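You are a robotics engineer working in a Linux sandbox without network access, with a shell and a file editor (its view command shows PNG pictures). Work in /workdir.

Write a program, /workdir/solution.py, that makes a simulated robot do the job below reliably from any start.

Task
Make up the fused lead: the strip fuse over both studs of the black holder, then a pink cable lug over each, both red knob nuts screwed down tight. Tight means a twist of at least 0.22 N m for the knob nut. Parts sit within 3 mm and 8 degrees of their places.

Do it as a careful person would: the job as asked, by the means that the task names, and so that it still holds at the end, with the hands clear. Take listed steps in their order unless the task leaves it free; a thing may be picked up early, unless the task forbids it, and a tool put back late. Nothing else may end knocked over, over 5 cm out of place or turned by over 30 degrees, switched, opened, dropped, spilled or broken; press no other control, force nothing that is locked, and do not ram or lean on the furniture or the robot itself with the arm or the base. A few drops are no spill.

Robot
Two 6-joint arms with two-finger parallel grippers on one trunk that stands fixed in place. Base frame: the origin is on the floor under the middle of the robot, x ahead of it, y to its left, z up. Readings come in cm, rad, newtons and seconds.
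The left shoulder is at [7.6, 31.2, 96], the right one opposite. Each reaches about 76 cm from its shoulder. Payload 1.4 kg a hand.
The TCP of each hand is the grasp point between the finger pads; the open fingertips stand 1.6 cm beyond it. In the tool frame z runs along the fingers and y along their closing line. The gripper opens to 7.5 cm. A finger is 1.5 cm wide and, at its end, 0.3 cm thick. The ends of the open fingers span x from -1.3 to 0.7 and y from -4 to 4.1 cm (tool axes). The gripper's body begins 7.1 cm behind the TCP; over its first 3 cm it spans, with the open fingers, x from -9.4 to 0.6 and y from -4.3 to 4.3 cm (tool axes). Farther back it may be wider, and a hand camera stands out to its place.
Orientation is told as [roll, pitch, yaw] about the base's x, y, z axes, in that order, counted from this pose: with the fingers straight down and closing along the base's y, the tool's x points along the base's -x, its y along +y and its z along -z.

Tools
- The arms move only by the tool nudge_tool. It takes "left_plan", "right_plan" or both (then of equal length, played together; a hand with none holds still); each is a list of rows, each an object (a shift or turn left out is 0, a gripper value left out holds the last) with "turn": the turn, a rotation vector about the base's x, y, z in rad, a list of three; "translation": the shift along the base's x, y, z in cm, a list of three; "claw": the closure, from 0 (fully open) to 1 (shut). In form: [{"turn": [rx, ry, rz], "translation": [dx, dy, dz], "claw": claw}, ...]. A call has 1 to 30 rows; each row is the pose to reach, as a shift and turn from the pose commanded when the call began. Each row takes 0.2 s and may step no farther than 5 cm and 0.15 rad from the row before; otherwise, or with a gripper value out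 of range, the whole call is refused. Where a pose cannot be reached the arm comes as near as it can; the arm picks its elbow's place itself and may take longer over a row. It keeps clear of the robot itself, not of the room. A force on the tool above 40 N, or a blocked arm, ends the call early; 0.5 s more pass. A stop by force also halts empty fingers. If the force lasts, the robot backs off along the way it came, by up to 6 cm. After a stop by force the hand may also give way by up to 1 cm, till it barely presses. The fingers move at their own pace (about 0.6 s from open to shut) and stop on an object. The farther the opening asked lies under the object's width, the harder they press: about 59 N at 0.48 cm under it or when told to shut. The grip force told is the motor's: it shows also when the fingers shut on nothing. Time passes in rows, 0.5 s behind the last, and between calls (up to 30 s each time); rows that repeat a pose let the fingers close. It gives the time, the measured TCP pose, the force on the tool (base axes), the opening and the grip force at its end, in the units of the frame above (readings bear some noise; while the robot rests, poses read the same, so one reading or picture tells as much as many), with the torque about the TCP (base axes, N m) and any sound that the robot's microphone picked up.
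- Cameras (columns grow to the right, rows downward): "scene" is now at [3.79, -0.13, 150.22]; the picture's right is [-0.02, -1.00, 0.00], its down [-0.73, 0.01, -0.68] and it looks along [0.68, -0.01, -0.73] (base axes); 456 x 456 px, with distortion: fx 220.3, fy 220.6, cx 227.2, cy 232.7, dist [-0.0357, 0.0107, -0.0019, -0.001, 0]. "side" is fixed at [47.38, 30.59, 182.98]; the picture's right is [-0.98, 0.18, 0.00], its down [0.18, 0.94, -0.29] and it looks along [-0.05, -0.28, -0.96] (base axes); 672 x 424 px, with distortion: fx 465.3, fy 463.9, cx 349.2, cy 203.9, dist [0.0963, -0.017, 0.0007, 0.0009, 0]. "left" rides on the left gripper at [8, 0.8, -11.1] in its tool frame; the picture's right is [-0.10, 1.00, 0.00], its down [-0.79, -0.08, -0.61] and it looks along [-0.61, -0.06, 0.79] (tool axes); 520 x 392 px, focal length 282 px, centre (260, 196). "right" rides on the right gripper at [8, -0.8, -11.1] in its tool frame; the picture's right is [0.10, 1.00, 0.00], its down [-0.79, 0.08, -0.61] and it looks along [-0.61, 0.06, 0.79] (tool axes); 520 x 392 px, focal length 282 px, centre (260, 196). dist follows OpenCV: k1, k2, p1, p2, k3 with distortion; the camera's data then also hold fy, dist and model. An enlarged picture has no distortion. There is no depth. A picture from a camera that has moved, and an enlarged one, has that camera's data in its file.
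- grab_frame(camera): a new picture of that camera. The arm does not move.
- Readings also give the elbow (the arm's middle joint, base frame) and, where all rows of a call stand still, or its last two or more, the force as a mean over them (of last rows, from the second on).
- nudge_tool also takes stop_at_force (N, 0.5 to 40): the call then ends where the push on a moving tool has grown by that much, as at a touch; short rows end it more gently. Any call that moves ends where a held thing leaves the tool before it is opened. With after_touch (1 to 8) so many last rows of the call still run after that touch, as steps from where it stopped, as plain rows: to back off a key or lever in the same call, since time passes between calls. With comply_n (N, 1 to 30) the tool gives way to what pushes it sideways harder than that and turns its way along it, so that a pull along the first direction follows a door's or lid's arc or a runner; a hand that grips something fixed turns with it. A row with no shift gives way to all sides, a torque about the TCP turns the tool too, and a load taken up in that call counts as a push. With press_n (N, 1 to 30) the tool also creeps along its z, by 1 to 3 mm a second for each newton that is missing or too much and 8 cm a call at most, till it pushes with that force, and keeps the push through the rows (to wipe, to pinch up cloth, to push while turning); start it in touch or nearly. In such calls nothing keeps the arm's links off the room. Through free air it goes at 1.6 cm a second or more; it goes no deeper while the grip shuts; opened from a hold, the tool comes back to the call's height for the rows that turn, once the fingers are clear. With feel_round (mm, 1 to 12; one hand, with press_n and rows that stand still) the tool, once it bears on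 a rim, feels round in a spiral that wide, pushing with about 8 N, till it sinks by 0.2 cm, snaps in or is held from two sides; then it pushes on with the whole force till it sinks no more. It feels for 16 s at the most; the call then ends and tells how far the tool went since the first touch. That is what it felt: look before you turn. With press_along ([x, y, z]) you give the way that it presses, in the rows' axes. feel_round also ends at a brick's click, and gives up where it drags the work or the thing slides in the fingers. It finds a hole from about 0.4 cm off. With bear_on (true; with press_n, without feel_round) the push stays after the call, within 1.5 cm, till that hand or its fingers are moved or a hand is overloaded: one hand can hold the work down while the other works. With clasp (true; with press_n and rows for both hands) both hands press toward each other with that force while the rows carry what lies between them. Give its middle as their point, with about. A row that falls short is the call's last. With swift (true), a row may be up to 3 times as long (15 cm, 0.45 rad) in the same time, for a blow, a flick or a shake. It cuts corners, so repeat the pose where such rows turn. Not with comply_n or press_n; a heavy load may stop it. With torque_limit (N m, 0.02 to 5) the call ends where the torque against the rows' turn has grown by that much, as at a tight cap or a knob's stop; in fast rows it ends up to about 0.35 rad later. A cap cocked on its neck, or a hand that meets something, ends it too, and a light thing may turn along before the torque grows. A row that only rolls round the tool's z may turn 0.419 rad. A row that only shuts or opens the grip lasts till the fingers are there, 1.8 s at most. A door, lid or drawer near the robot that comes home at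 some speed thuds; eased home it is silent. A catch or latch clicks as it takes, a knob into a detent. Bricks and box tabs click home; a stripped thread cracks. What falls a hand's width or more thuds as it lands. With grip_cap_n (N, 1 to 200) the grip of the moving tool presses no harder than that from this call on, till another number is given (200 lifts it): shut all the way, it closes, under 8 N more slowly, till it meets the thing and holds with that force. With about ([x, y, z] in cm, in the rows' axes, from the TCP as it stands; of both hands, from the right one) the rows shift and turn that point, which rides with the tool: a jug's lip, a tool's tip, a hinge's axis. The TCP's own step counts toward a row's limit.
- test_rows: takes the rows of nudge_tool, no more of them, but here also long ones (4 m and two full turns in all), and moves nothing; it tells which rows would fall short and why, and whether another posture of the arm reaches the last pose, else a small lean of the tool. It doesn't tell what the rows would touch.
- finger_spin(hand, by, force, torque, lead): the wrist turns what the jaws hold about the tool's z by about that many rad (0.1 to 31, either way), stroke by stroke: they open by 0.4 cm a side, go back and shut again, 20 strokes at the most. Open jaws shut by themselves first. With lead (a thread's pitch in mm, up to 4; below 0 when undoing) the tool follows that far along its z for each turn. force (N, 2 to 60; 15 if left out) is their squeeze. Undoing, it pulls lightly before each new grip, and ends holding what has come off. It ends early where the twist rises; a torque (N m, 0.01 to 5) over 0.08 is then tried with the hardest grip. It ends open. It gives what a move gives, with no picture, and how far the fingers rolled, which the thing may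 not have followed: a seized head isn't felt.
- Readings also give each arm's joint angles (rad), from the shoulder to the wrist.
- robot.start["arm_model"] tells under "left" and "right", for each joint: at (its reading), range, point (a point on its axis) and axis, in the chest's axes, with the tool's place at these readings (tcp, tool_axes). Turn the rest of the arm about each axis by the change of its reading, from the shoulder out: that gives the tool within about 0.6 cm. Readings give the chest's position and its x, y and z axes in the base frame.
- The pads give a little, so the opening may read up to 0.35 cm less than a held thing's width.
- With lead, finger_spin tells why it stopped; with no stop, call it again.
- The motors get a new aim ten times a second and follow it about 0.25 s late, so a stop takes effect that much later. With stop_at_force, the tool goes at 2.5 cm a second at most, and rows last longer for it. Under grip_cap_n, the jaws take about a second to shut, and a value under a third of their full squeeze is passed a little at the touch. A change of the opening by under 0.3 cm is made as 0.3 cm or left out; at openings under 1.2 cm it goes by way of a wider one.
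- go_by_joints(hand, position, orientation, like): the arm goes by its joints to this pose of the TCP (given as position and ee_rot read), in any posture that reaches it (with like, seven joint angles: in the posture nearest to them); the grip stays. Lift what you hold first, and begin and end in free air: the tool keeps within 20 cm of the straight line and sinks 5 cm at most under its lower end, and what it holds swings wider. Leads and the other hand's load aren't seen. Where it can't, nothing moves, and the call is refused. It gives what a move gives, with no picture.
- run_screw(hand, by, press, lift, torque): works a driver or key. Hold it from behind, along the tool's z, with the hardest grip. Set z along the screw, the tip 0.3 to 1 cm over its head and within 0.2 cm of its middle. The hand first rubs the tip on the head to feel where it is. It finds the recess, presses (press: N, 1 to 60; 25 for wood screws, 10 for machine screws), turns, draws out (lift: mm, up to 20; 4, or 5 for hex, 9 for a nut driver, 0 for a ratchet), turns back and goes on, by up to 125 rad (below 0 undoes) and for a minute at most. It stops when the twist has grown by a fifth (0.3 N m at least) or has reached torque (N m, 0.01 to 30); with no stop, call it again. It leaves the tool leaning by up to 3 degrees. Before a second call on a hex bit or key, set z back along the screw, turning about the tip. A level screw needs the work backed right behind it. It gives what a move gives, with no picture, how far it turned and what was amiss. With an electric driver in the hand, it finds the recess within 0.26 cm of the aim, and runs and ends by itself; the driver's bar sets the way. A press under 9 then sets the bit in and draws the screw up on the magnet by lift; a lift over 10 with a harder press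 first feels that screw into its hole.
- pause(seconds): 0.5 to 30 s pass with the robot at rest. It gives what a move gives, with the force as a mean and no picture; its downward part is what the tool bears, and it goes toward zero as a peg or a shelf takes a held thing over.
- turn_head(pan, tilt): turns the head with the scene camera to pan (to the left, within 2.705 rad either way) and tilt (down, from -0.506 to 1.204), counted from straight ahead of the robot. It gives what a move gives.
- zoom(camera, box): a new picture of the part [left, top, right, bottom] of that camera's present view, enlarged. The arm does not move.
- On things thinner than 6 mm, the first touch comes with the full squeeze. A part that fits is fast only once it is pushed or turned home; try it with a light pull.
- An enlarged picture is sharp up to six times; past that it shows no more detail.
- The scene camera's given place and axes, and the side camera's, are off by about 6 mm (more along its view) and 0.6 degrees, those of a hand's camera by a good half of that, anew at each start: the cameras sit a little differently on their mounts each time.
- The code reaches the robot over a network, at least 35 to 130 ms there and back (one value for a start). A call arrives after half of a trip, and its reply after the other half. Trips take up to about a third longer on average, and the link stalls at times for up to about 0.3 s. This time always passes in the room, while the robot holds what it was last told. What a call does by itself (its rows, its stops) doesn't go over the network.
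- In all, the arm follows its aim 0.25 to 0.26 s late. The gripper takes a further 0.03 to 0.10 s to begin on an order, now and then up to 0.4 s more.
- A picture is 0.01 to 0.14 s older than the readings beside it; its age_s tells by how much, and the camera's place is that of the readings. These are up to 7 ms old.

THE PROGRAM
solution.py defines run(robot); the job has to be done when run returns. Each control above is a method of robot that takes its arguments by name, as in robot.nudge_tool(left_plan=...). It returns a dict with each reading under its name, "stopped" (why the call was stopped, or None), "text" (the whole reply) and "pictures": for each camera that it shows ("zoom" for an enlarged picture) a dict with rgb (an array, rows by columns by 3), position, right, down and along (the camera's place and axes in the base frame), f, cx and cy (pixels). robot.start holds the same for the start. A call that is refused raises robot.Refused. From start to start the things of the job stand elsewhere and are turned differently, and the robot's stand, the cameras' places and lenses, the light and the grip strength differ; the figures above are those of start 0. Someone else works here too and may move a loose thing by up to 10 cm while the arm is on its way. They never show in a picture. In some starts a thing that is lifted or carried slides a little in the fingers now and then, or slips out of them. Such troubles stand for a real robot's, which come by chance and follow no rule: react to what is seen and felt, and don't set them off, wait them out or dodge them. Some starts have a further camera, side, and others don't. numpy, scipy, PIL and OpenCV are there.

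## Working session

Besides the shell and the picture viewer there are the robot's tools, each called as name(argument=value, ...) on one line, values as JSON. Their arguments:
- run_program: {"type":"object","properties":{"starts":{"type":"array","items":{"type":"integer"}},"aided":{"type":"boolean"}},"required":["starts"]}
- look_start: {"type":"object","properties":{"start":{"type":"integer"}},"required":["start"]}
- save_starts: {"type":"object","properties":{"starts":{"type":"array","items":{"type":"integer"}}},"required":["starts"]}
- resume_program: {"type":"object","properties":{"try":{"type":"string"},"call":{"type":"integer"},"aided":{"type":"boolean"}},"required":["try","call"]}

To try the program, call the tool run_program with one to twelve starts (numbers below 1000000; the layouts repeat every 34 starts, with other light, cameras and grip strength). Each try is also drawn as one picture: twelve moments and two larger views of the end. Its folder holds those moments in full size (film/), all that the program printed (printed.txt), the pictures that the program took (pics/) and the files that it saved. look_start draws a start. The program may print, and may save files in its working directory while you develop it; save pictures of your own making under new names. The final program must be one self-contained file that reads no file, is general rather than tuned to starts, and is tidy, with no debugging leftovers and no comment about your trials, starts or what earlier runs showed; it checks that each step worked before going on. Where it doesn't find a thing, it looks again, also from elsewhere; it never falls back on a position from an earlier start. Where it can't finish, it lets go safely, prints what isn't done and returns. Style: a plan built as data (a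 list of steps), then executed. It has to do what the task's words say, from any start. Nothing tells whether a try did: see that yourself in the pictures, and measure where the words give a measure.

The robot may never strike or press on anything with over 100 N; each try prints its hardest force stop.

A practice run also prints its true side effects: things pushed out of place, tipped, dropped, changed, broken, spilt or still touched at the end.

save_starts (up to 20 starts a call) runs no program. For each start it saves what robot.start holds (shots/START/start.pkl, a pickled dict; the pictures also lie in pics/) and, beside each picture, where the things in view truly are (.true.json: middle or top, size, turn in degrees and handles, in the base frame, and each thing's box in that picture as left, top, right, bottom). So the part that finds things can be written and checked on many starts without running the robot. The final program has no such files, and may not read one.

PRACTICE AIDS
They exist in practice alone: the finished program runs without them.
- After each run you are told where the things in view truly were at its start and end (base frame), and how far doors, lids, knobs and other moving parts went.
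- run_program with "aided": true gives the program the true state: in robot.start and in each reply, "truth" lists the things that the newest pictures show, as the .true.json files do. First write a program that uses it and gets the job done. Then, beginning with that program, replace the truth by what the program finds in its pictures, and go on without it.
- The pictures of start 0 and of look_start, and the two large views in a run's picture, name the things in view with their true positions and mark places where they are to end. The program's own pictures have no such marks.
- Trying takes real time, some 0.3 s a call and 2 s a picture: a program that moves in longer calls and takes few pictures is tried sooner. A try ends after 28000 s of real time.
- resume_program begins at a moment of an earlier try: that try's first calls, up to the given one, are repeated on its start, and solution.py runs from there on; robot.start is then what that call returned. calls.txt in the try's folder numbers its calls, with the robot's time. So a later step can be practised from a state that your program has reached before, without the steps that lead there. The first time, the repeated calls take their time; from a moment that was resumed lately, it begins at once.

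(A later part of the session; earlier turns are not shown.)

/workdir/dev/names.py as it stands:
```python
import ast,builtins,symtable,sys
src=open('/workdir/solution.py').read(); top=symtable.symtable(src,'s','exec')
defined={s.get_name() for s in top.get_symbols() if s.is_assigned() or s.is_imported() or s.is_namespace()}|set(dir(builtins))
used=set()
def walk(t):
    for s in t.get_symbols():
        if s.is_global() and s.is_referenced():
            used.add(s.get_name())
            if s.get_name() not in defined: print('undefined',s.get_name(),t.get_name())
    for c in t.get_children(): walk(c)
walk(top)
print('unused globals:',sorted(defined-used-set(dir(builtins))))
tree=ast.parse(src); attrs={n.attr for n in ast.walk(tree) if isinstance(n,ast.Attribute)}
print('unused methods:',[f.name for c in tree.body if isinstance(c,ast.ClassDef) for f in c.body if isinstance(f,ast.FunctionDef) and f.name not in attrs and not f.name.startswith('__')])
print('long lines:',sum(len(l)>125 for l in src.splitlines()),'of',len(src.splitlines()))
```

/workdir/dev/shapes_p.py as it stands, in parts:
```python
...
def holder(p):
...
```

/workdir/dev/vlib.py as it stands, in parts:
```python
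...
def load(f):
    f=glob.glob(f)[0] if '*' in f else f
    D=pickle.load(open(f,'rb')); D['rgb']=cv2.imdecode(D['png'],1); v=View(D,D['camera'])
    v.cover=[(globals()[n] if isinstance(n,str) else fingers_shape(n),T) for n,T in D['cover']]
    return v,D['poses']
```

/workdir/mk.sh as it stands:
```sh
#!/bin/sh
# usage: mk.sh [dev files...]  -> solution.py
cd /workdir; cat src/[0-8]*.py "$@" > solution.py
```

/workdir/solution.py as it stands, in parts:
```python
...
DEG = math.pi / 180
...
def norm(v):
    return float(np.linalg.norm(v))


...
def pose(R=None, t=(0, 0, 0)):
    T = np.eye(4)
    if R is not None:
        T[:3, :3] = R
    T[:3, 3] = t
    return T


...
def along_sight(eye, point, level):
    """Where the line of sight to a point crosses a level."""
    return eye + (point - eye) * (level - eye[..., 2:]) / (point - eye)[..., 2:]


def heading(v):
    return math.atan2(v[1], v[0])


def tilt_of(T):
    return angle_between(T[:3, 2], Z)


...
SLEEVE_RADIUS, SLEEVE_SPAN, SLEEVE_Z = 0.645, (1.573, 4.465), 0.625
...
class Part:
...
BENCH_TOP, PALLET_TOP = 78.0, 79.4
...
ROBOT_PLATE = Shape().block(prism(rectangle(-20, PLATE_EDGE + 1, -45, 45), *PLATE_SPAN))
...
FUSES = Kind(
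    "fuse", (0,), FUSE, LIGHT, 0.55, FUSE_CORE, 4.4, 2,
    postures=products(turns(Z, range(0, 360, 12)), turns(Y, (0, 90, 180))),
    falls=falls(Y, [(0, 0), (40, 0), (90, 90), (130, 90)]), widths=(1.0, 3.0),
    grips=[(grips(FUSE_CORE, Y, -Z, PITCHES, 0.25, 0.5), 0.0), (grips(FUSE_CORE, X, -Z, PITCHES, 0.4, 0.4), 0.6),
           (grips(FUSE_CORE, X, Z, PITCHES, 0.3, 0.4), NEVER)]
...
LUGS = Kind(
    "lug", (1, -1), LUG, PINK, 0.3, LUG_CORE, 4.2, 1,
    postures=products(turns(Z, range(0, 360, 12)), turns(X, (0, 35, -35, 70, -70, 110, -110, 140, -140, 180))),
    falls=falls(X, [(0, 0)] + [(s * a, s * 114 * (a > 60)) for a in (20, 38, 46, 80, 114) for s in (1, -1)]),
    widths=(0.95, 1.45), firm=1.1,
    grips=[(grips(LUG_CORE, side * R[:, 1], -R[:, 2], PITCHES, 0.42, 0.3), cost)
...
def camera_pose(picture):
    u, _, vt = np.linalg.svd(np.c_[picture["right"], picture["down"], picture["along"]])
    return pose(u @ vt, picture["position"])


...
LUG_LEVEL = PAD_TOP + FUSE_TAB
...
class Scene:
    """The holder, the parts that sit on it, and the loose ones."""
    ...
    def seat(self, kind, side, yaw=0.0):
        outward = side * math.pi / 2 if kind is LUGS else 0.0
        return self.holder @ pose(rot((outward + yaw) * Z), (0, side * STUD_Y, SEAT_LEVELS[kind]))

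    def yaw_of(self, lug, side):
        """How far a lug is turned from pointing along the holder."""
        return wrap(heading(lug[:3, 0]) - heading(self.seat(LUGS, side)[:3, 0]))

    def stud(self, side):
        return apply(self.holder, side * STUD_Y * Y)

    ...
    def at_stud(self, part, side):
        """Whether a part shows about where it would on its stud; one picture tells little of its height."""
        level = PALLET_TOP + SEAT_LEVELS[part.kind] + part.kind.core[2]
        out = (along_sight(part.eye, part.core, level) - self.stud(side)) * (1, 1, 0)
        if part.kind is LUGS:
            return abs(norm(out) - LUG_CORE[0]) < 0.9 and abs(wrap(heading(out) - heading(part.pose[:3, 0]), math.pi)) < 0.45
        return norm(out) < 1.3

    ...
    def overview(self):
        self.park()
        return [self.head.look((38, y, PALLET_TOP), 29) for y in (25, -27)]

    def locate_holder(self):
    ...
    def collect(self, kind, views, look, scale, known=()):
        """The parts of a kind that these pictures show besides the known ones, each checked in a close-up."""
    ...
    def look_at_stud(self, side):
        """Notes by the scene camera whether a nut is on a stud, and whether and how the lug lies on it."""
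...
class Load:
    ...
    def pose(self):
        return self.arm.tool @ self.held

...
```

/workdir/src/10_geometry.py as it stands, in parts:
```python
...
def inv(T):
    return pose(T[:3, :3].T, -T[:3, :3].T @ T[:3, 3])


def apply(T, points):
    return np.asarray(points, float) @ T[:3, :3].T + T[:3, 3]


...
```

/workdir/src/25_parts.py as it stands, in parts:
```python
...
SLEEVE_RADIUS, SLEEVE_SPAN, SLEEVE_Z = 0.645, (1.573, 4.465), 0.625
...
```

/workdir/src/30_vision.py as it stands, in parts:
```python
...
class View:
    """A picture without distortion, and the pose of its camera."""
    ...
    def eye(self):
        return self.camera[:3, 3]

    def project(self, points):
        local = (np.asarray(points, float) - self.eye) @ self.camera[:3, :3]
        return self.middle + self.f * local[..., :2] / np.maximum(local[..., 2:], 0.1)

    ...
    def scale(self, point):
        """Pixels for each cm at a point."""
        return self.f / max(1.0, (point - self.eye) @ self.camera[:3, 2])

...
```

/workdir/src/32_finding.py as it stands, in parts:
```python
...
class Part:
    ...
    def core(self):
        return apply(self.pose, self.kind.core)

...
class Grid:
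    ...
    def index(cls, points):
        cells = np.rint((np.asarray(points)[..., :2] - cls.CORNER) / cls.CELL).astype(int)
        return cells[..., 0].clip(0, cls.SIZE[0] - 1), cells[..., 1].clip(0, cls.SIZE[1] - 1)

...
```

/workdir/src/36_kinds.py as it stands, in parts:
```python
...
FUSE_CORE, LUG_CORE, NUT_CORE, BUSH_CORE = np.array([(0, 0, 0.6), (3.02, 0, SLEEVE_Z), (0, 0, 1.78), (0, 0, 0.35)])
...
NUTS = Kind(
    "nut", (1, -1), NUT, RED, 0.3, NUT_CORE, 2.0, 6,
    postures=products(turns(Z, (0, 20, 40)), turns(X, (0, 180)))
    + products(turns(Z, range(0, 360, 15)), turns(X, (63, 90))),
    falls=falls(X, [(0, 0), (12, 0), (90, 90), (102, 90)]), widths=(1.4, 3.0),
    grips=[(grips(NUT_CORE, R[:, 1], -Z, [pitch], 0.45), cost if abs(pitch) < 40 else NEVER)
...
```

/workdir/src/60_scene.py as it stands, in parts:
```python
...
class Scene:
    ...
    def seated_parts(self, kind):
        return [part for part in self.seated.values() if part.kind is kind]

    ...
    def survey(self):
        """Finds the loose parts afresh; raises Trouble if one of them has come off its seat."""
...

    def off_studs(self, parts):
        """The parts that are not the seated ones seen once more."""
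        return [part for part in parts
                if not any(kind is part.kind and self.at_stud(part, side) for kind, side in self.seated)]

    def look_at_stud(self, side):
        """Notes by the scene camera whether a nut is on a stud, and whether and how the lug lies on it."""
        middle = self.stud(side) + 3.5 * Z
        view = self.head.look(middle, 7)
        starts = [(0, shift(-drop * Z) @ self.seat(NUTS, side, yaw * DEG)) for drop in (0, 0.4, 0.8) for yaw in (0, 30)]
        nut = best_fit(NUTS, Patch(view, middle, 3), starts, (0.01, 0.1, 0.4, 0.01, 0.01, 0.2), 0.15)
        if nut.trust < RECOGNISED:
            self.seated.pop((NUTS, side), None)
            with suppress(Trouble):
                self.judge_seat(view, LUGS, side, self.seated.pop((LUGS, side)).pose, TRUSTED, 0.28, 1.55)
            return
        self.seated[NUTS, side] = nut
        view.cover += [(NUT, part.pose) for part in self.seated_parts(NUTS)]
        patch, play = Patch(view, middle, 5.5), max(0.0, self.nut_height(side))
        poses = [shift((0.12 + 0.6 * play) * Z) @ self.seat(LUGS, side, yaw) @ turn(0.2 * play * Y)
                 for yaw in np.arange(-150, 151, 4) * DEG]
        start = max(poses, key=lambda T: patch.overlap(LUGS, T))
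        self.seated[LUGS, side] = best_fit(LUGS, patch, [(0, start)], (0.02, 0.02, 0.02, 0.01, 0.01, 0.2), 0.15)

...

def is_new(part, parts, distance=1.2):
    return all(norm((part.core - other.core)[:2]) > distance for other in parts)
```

View /workdir/m543.png

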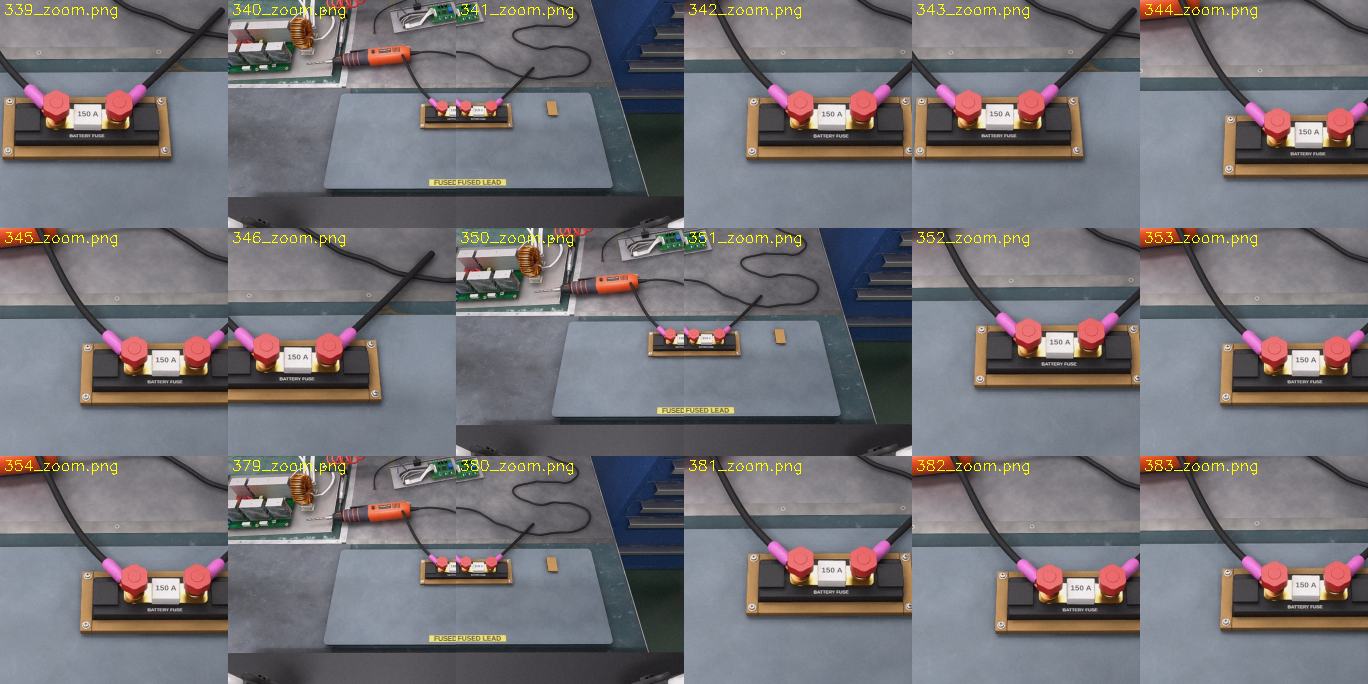

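```bash
cd /workdir && cat runs/052_start543/pics/346_zoom.json | tr -d ' \n'; echo; ls runs/052_start543/pics/*.png | sed 's/.*\///' | sort -n | head -12 | tr '\n' ' '; sed -n 1,45p src/30_vision.py
cat > dev/replay.py <<'E'
import sys,json,glob,types,os
sys.path.insert(0,'/workdir')
from solution import *
from PIL import Image
np.set_printoptions(precision=2,suppress=True,linewidth=200)
def pic(run,n):
    f=glob.glob(f'/workdir/runs/{run}/pics/{n:03d}_*.json')[0]; p=json.load(open(f)); p['rgb']=np.array(Image.open(f[:-4]+'png').convert('RGB'))
    v=View(p,camera_pose(p)); v.cover.append((ROBOT_PLATE,np.eye(4))); v.n=n; return v
def headpics(run):
    fs=glob.glob(f'/workdir/runs/{run}/pics/*_zoom.json')
    return sorted(int(os.path.basename(f).split('_')[0]) for f in fs if json.load(open(f))['position'][2]>140)
def scene_of(run):
    s=Scene.__new__(Scene); s.arms=[]; s.seated={}; s.loose=[]; q=headpics(run)
    s.head=types.SimpleNamespace(aim=lambda t:None,look=lambda p,r:pic(run,q.pop(0))); s.locate_holder(); return s
def feed(s,run,ns):
    def look(p,r):
        vs=[pic(run,n) for n in ns]; p=np.array(p,float)
        return min(vs,key=lambda v:norm(v.project(p)-v.size/2)/v.size[0]+abs(math.log(v.size[0]/2/v.scale(p)/max(r,6.5))))
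    s.head.look=look
E
cat > /tmp/t543.py <<'E'
exec(open('/workdir/dev/replay.py').read())
run='052_start543'; s=scene_of(run); print(s.holder[:3,3]); eye=np.array([4.,0,150])
s.seated[FUSES,0]=Part(FUSES,s.seat(FUSES,0),.9,eye)
for side in (1,-1): s.seated[LUGS,side]=Part(LUGS,s.seat(LUGS,side,-side*50*DEG),.8,eye)
feed(s,run,range(340,347))
views=s.overview()
for side in (1,-1): s.look_at_stud(side); print(side,s.seated[LUGS,side].trust,s.seated[LUGS,side].core,s.yaw_of(s.seated[LUGS,side].pose,side)/DEG)
for p in s.collect(LUGS,views,s.head.look,7):
    print(p.core,round(heading(p.pose[:3,0])/DEG),round(tilt_of(p.pose)/DEG),round(p.trust,2),[s.at_stud(p,sd) for sd in (1,-1)])
    for sd in (1,-1):
        out=(along_sight(p.eye,p.core,PALLET_TOP+LUG_LEVEL+SLEEVE_Z)-s.stud(sd))[:2]; print('   ',norm(out),heading(out)/DEG)
E
python3 /tmp/t543.py
```

```text
{"position":[2.32,0.01,148.41],"right":[0.0015,-1.0,0.0],"down":[-0.8683,-0.0013,-0.496],"along":[0.496,0.0007,-0.8683],"f":1460.5,"cx":67.0,"cy":213.8,"age_s":0.042}
000_left.png 000_right.png 000_scene.png 000_side.png 008_scene.png 009_zoom.png 010_zoom.png 011_zoom.png 014_zoom.png 016_left.png 021_zoom.png 023_right.png # ---------------------------------------------------------------- fitting shapes to pictures

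def band(value, low, high, soft):
    return np.clip(np.minimum(value - low, high - value) / soft + 0.5, 0, 1)


def tints(rgb):
    """For each cue, how surely each pixel has that colour."""
    hue, vivid, bright = cv2.split(cv2.cvtColor(rgb, cv2.COLOR_RGB2HSV))
    hue, bright = wrap(hue, 360), bright / float(np.clip(np.percentile(bright, 80), 0.05, 0.66))
    lit, light = band(bright, 0.18, 99, 0.1), band(vivid, -1, 0.3, 0.06) * band(bright, 1.22, 99, 0.3)
    red = np.maximum(band(hue, -20, 11, 4) * band(vivid, 0.42, 2, 0.1), band(hue, -15, 5, 4) * band(vivid, 0.21, 2, 0.08))
    return {RED: red * lit,
            PINK: band(hue, -85, -22, 6) * band(vivid, 0.27, 2, 0.08) * lit,
            WARM: np.maximum(band(hue, 13, 60, 4) * band(vivid, 0.27, 2, 0.08) * lit, 0.7 * light),
            DARK: band(bright, -1, 0.55, 0.5) * band(vivid, -1, 0.5, 0.1),
            LIGHT: light * band(vivid, -1, 0.2, 0.06)}


class View:
    """A picture without distortion, and the pose of its camera."""

    def __init__(self, picture, camera):
        self.camera = camera
        self.f, self.middle = picture["f"], np.array([picture["cx"], picture["cy"]]) - 0.5
        self.rgb = np.asarray(picture["rgb"], np.uint8)
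        self.size = np.array(self.rgb.shape[1::-1])
        smooth = cv2.GaussianBlur(self.rgb.astype(np.float32) / 255, (0, 0), 0.8)
        self.lab, self.tints = cv2.cvtColor(smooth, cv2.COLOR_RGB2Lab), tints(smooth)
        self.cover = []    # (shape, pose) of what may hide other things

    @property
    def eye(self):
        return self.camera[:3, 3]

    def project(self, points):
        local = (np.asarray(points, float) - self.eye) @ self.camera[:3, :3]
        return self.middle + self.f * local[..., :2] / np.maximum(local[..., 2:], 0.1)

    def ray(self, pixels):
        flat = (np.asarray(pixels, float) - self.middle) / self.f
        return unit(np.concatenate([flat, np.ones_like(flat[..., :1])], -1) @ self.camera[:3, :3].T)

    def on_level(self, pixels, z):
        ray = self.ray(pixels)
[37.17 -3.45 79.4 ]
1 0.7881274093902589 [39.44  1.63 82.5 ] -49.212742390780726
-1 0.7222491838958733 [39.48 -8.55 82.51] 48.113627737119955
[39.31  1.6  82.63] -139 73 0.74 [True, np.False_]
    3.0343573645965027 41.306641922276704
    8.409486434805343 74.48057546816088
```

```bash
cd /workdir && cat > /tmp/t543.py <<'E'
exec(open('/workdir/dev/replay.py').read())
run='052_start543'; s=scene_of(run); print(s.holder[:3,3]); eye=np.array([4.,0,150])
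cu=Scene.close_up
def close_up(self,kind,*a,**k):
    p=cu(self,kind,*a,**k)
    if kind is LUGS:
        sd=1 if p.core[1]>s.holder[1,3] else -1
        out=(along_sight(p.eye,p.core,PALLET_TOP+LUG_LEVEL+SLEEVE_Z)-s.stud(sd))[:2]
        print('  ',p.core,'yaw',round(heading(p.pose[:3,0])/DEG),'tilt',round(tilt_of(p.pose)/DEG),round(p.trust,2),s.at_stud(p,sd),'out %.2f %.0f'%(norm(out),heading(out)/DEG))
    return p
Scene.close_up=close_up
for first in (340,482,596,713,851):
    s.seated={}; s.seated[FUSES,0]=Part(FUSES,s.seat(FUSES,0),.9,eye)
    for side in (1,-1): s.seated[LUGS,side]=Part(LUGS,s.seat(LUGS,side,-side*50*DEG),.8,eye)
    q=[n for n in headpics(run) if n>=first]; s.head.look=lambda p,r:pic(run,q.pop(0))
    try: s.survey(); print(first,'ok')
    except Trouble as t: print(first,t)
    print([(k.name,sd,round(p.trust,2)) for (k,sd),p in s.seated.items()])
E
python3 /tmp/t543.py
```

```text
[37.17 -3.45 79.4 ]
   [41.49 -9.59 80.12] yaw 127 tilt 1 0.69 False out 4.09 -43
   [39.41  1.64 82.49] yaw 37 tilt 72 0.66 True out 3.08 41
   [39.31  1.6  82.63] yaw -139 tilt 73 0.74 True out 3.03 41
340 a part has left its seat
[('fuse', 0, 0.9), ('lug', 1, np.float64(0.79)), ('nut', 1, np.float64(0.79)), ('nut', -1, np.float64(0.78))]
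   [41.5  -9.58 80.12] yaw 127 tilt 1 0.69 False out 4.08 -43
   [39.17  1.63 82.7 ] yaw 39 tilt 72 0.65 True out 2.99 43
   [39.18  1.61 82.72] yaw -138 tilt 72 0.74 True out 2.98 43
482 a part has left its seat
[('fuse', 0, 0.9), ('lug', 1, np.float64(0.78)), ('nut', 1, np.float64(0.79)), ('nut', -1, np.float64(0.77))]
   [41.55 -9.67 80.14] yaw 126 tilt 1 0.7 False out 4.19 -43
   [39.01  1.63 82.93] yaw 40 tilt 73 0.65 True out 2.96 44
   [39.13  1.63 82.77] yaw -138 tilt 68 0.74 True out 2.98 43
596 a part has left its seat
[('fuse', 0, 0.9), ('lug', 1, np.float64(0.77)), ('nut', 1, np.float64(0.79)), ('nut', -1, np.float64(0.77))]
   [41.55 -9.69 80.15] yaw 126 tilt 1 0.69 False out 4.21 -43
   [39.19  1.67 82.64] yaw 39 tilt 72 0.65 True out 3.00 44
   [39.12  1.63 82.77] yaw -137 tilt 68 0.75 True out 2.97 43
713 a part has left its seat
[('fuse', 0, 0.9), ('lug', 1, np.float64(0.78)), ('nut', 1, np.float64(0.78)), ('nut', -1, np.float64(0.78))]
   [41.44 -9.55 80.11] yaw 128 tilt 1 0.7 False out 4.01 -43
   [41.51 -9.62 80.13] yaw 128 tilt 1 0.62 False out 4.12 -43
   [39.02  1.56 82.8 ] yaw -132 tilt 67 0.7 True out 2.88 43
851 a part has left its seat
[('fuse', 0, 0.9), ('lug', 1, np.float64(0.71)), ('nut', 1, np.float64(0.77)), ('nut', -1, np.float64(0.77))]
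```

```bash
cd /workdir && nproc && python3 - <<'E'
p='src/60_scene.py'; s=open(p).read()
old=s[s.index('    def off_studs'):s.index('    def look_at_stud')]
new='''    def off_studs(self, parts):
        """The parts that are not the seated ones seen once more."""
        return [part for part in parts
                if not any(kind is part.kind and (self.at_stud(part, side) or same_sleeve(part, seated))
                           for (kind, side), seated in self.seated.items())]

'''
s=s.replace(old,new)
s=s.replace('''def is_new(part''','''def same_sleeve(part, lug):
    """Whether a part is only another reading of a lug's sleeve, as it may be where a knob hides the ring."""
    along, across, _ = apply(inv(lug.pose), along_sight(part.eye, part.core, lug.core[2])) - LUG_CORE
    return lug.kind is LUGS and abs(along) < 2.0 and abs(across) < SLEEVE_RADIUS and lug.trust > part.trust - 0.15


def is_new(part''')
open(p,'w').write(s)
E
./mk.sh
cat > dev/surveys.py <<'E'
import os; os.environ['OMP_NUM_THREADS']=os.environ['OPENBLAS_NUM_THREADS']='1'
exec(open('/workdir/dev/replay.py').read())
cv2.setNumThreads(1)
import multiprocessing
def one(run):
    out=[]; s=scene_of(run); eye=np.array([4.,0,150]); hp=headpics(run)
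    F={n:json.load(open(f'/workdir/runs/{run}/pics/{n:03d}_zoom.json'))['f'] for n in hp}
    seen=[]; cu=Scene.close_up
    def close_up(kind,*a,**k):
        p=cu(s,kind,*a,**k); seen.append(p); return p
    s.close_up=close_up
    for i,n in enumerate(hp[3:-3],3):
        if not(F[n]<800 and F[hp[i+1]]<800 and F[hp[i+2]]>800): continue
        grp=hp[i:i+2]
        for m in hp[i+2:]:
            if F[m]<800 or m-grp[-1]>2: break
            grp.append(m)
        if len(grp)<4: continue
        s.seated={(FUSES,0):Part(FUSES,s.seat(FUSES,0),.9,eye)}; seen.clear()
        for side in (1,-1): s.seated[LUGS,side]=Part(LUGS,s.seat(LUGS,side,50*DEG),.8,eye)
        q=list(grp); s.head.look=lambda p,r:pic(run,q.pop(0) if len(q)>1 else q[0])
        views=s.overview()
        if any(norm(v.project(s.stud(sd)+3.5*Z)-v.size/2)>15 for sd,v in((1,pic(run,grp[2])),(-1,pic(run,grp[3])))): continue
        for side in (1,-1): s.look_at_stud(side)
        if len(s.seated_parts(NUTS))<2: continue
        tr=[s.seated[k,sd].trust for k in(LUGS,NUTS) for sd in(1,-1)]
        s.collect(LUGS,views,s.head.look,7)
        odd=[f"{p.trust:.2f}{'LOOSE' if s.off_studs([p]) else 'same'}" for p in seen if p.trust>.55 and not any(s.at_stud(p,sd) for sd in(1,-1))]
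        out.append((min(tr[:2]),min(tr[2:]),odd))
    return f"{run} n{len(out)} lug{min([o[0] for o in out],default=0):.2f} nut{min([o[1] for o in out],default=0):.2f} {sum([o[2] for o in out],[])}"
runs=[os.path.basename(d) for a in sys.argv[1:] for d in sorted(glob.glob(f'/workdir/runs/{a}*'))]
with multiprocessing.Pool() as P:
    for r in P.imap(one,runs): print(r,flush=True)
E
timeout 560 python3 dev/surveys.py 052 048 047
```

```text
2
052_start515 n3 lug0.63 nut0.76 []
052_start519 n3 lug0.69 nut0.78 []
052_start520 n3 lug0.70 nut0.74 []
052_start521 n3 lug0.58 nut0.77 []
052_start524 n3 lug0.59 nut0.75 []
052_start529 n3 lug0.76 nut0.75 []
052_start531 n3 lug0.59 nut0.75 []
052_start535 n3 lug0.57 nut0.78 []
052_start539 n3 lug0.47 nut0.78 []
052_start541 n3 lug0.59 nut0.78 []
052_start543 n5 lug0.70 nut0.77 ['0.69same', '0.69same', '0.70same', '0.69same', '0.70same', '0.62same']
052_start554 n3 lug0.63 nut0.78 []
048_start476 n3 lug0.64 nut0.78 []
048_start478 n3 lug0.69 nut0.77 []
048_start480 n3 lug0.50 nut0.78 []
048_start483 n3 lug0.52 nut0.77 []
048_start486 n3 lug0.63 nut0.80 []
048_start488 n3 lug0.77 nut0.80 []
048_start491 n3 lug0.60 nut0.76 []
048_start496 n3 lug0.81 nut0.80 []
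048_start499 n3 lug0.61 nut0.75 []
048_start503 n3 lug0.63 nut0.77 []
048_start506 n3 lug0.62 nut0.77 []
048_start508 n3 lug0.66 nut0.74 []
047_start443 n0 lug0.00 nut0.00 []
047_start445 n3 lug0.75 nut0.78 []
047_start448 n3 lug0.57 nut0.78 []
047_start450 n3 lug0.72 nut0.78 []
047_start455 n3 lug0.65 nut0.76 []
047_start458 n3 lug0.39 nut0.74 []
047_start459 n3 lug0.72 nut0.76 []
047_start460 n3 lug0.66 nut0.79 []
047_start464 n3 lug0.70 nut0.75 []
047_start466 n3 lug0.65 nut0.75 []
047_start468 n3 lug0.67 nut0.76 []
047_start470 n3 lug0.55 nut0.79 []
```

```bash
cd /workdir && python3 - <<'E'
p='src/60_scene.py'; s=open(p).read()
old=s[s.index('def same_sleeve'):s.index('def is_new')]
new='''def same_sleeve(part, lug):
    """Whether a part is only a false reading of a lug's sleeve, as occurs where a knob hides the ring."""
    along, across, _ = apply(inv(lug.pose), along_sight(part.eye, part.core, lug.core[2])) - LUG_CORE
    doubtful = part.pose[:3, 0] @ lug.pose[:3, 0] < 0 or part.trust < lug.trust + 0.15
    return lug.kind is LUGS and abs(along) < 2.0 and abs(across) < SLEEVE_RADIUS and doubtful


'''
s=s.replace(old,new); open(p,'w').write(s)
E
./mk.sh && python3 /tmp/t543.py | grep -v '^ ' | cut -c1-150 && python3 dev/names.py && cp solution.py bak/solution_clean_053.py && cp -r src bak/src_053
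```

```text
[37.17 -3.45 79.4 ]
340 ok
[('fuse', 0, 0.9), ('lug', 1, np.float64(0.79)), ('lug', -1, np.float64(0.72)), ('nut', 1, np.float64(0.79)), ('nut', -1, np.float64(0.78))]
482 ok
[('fuse', 0, 0.9), ('lug', 1, np.float64(0.78)), ('lug', -1, np.float64(0.71)), ('nut', 1, np.float64(0.79)), ('nut', -1, np.float64(0.77))]
596 ok
[('fuse', 0, 0.9), ('lug', 1, np.float64(0.77)), ('lug', -1, np.float64(0.71)), ('nut', 1, np.float64(0.79)), ('nut', -1, np.float64(0.77))]
713 ok
[('fuse', 0, 0.9), ('lug', 1, np.float64(0.78)), ('lug', -1, np.float64(0.7)), ('nut', 1, np.float64(0.78)), ('nut', -1, np.float64(0.78))]
851 ok
[('fuse', 0, 0.9), ('lug', 1, np.float64(0.71)), ('lug', -1, np.float64(0.71)), ('nut', 1, np.float64(0.77)), ('nut', -1, np.float64(0.77))]
unused globals: ['BUSH_CORE', 'run']
unused methods: []
long lines: 0 of 2172
```

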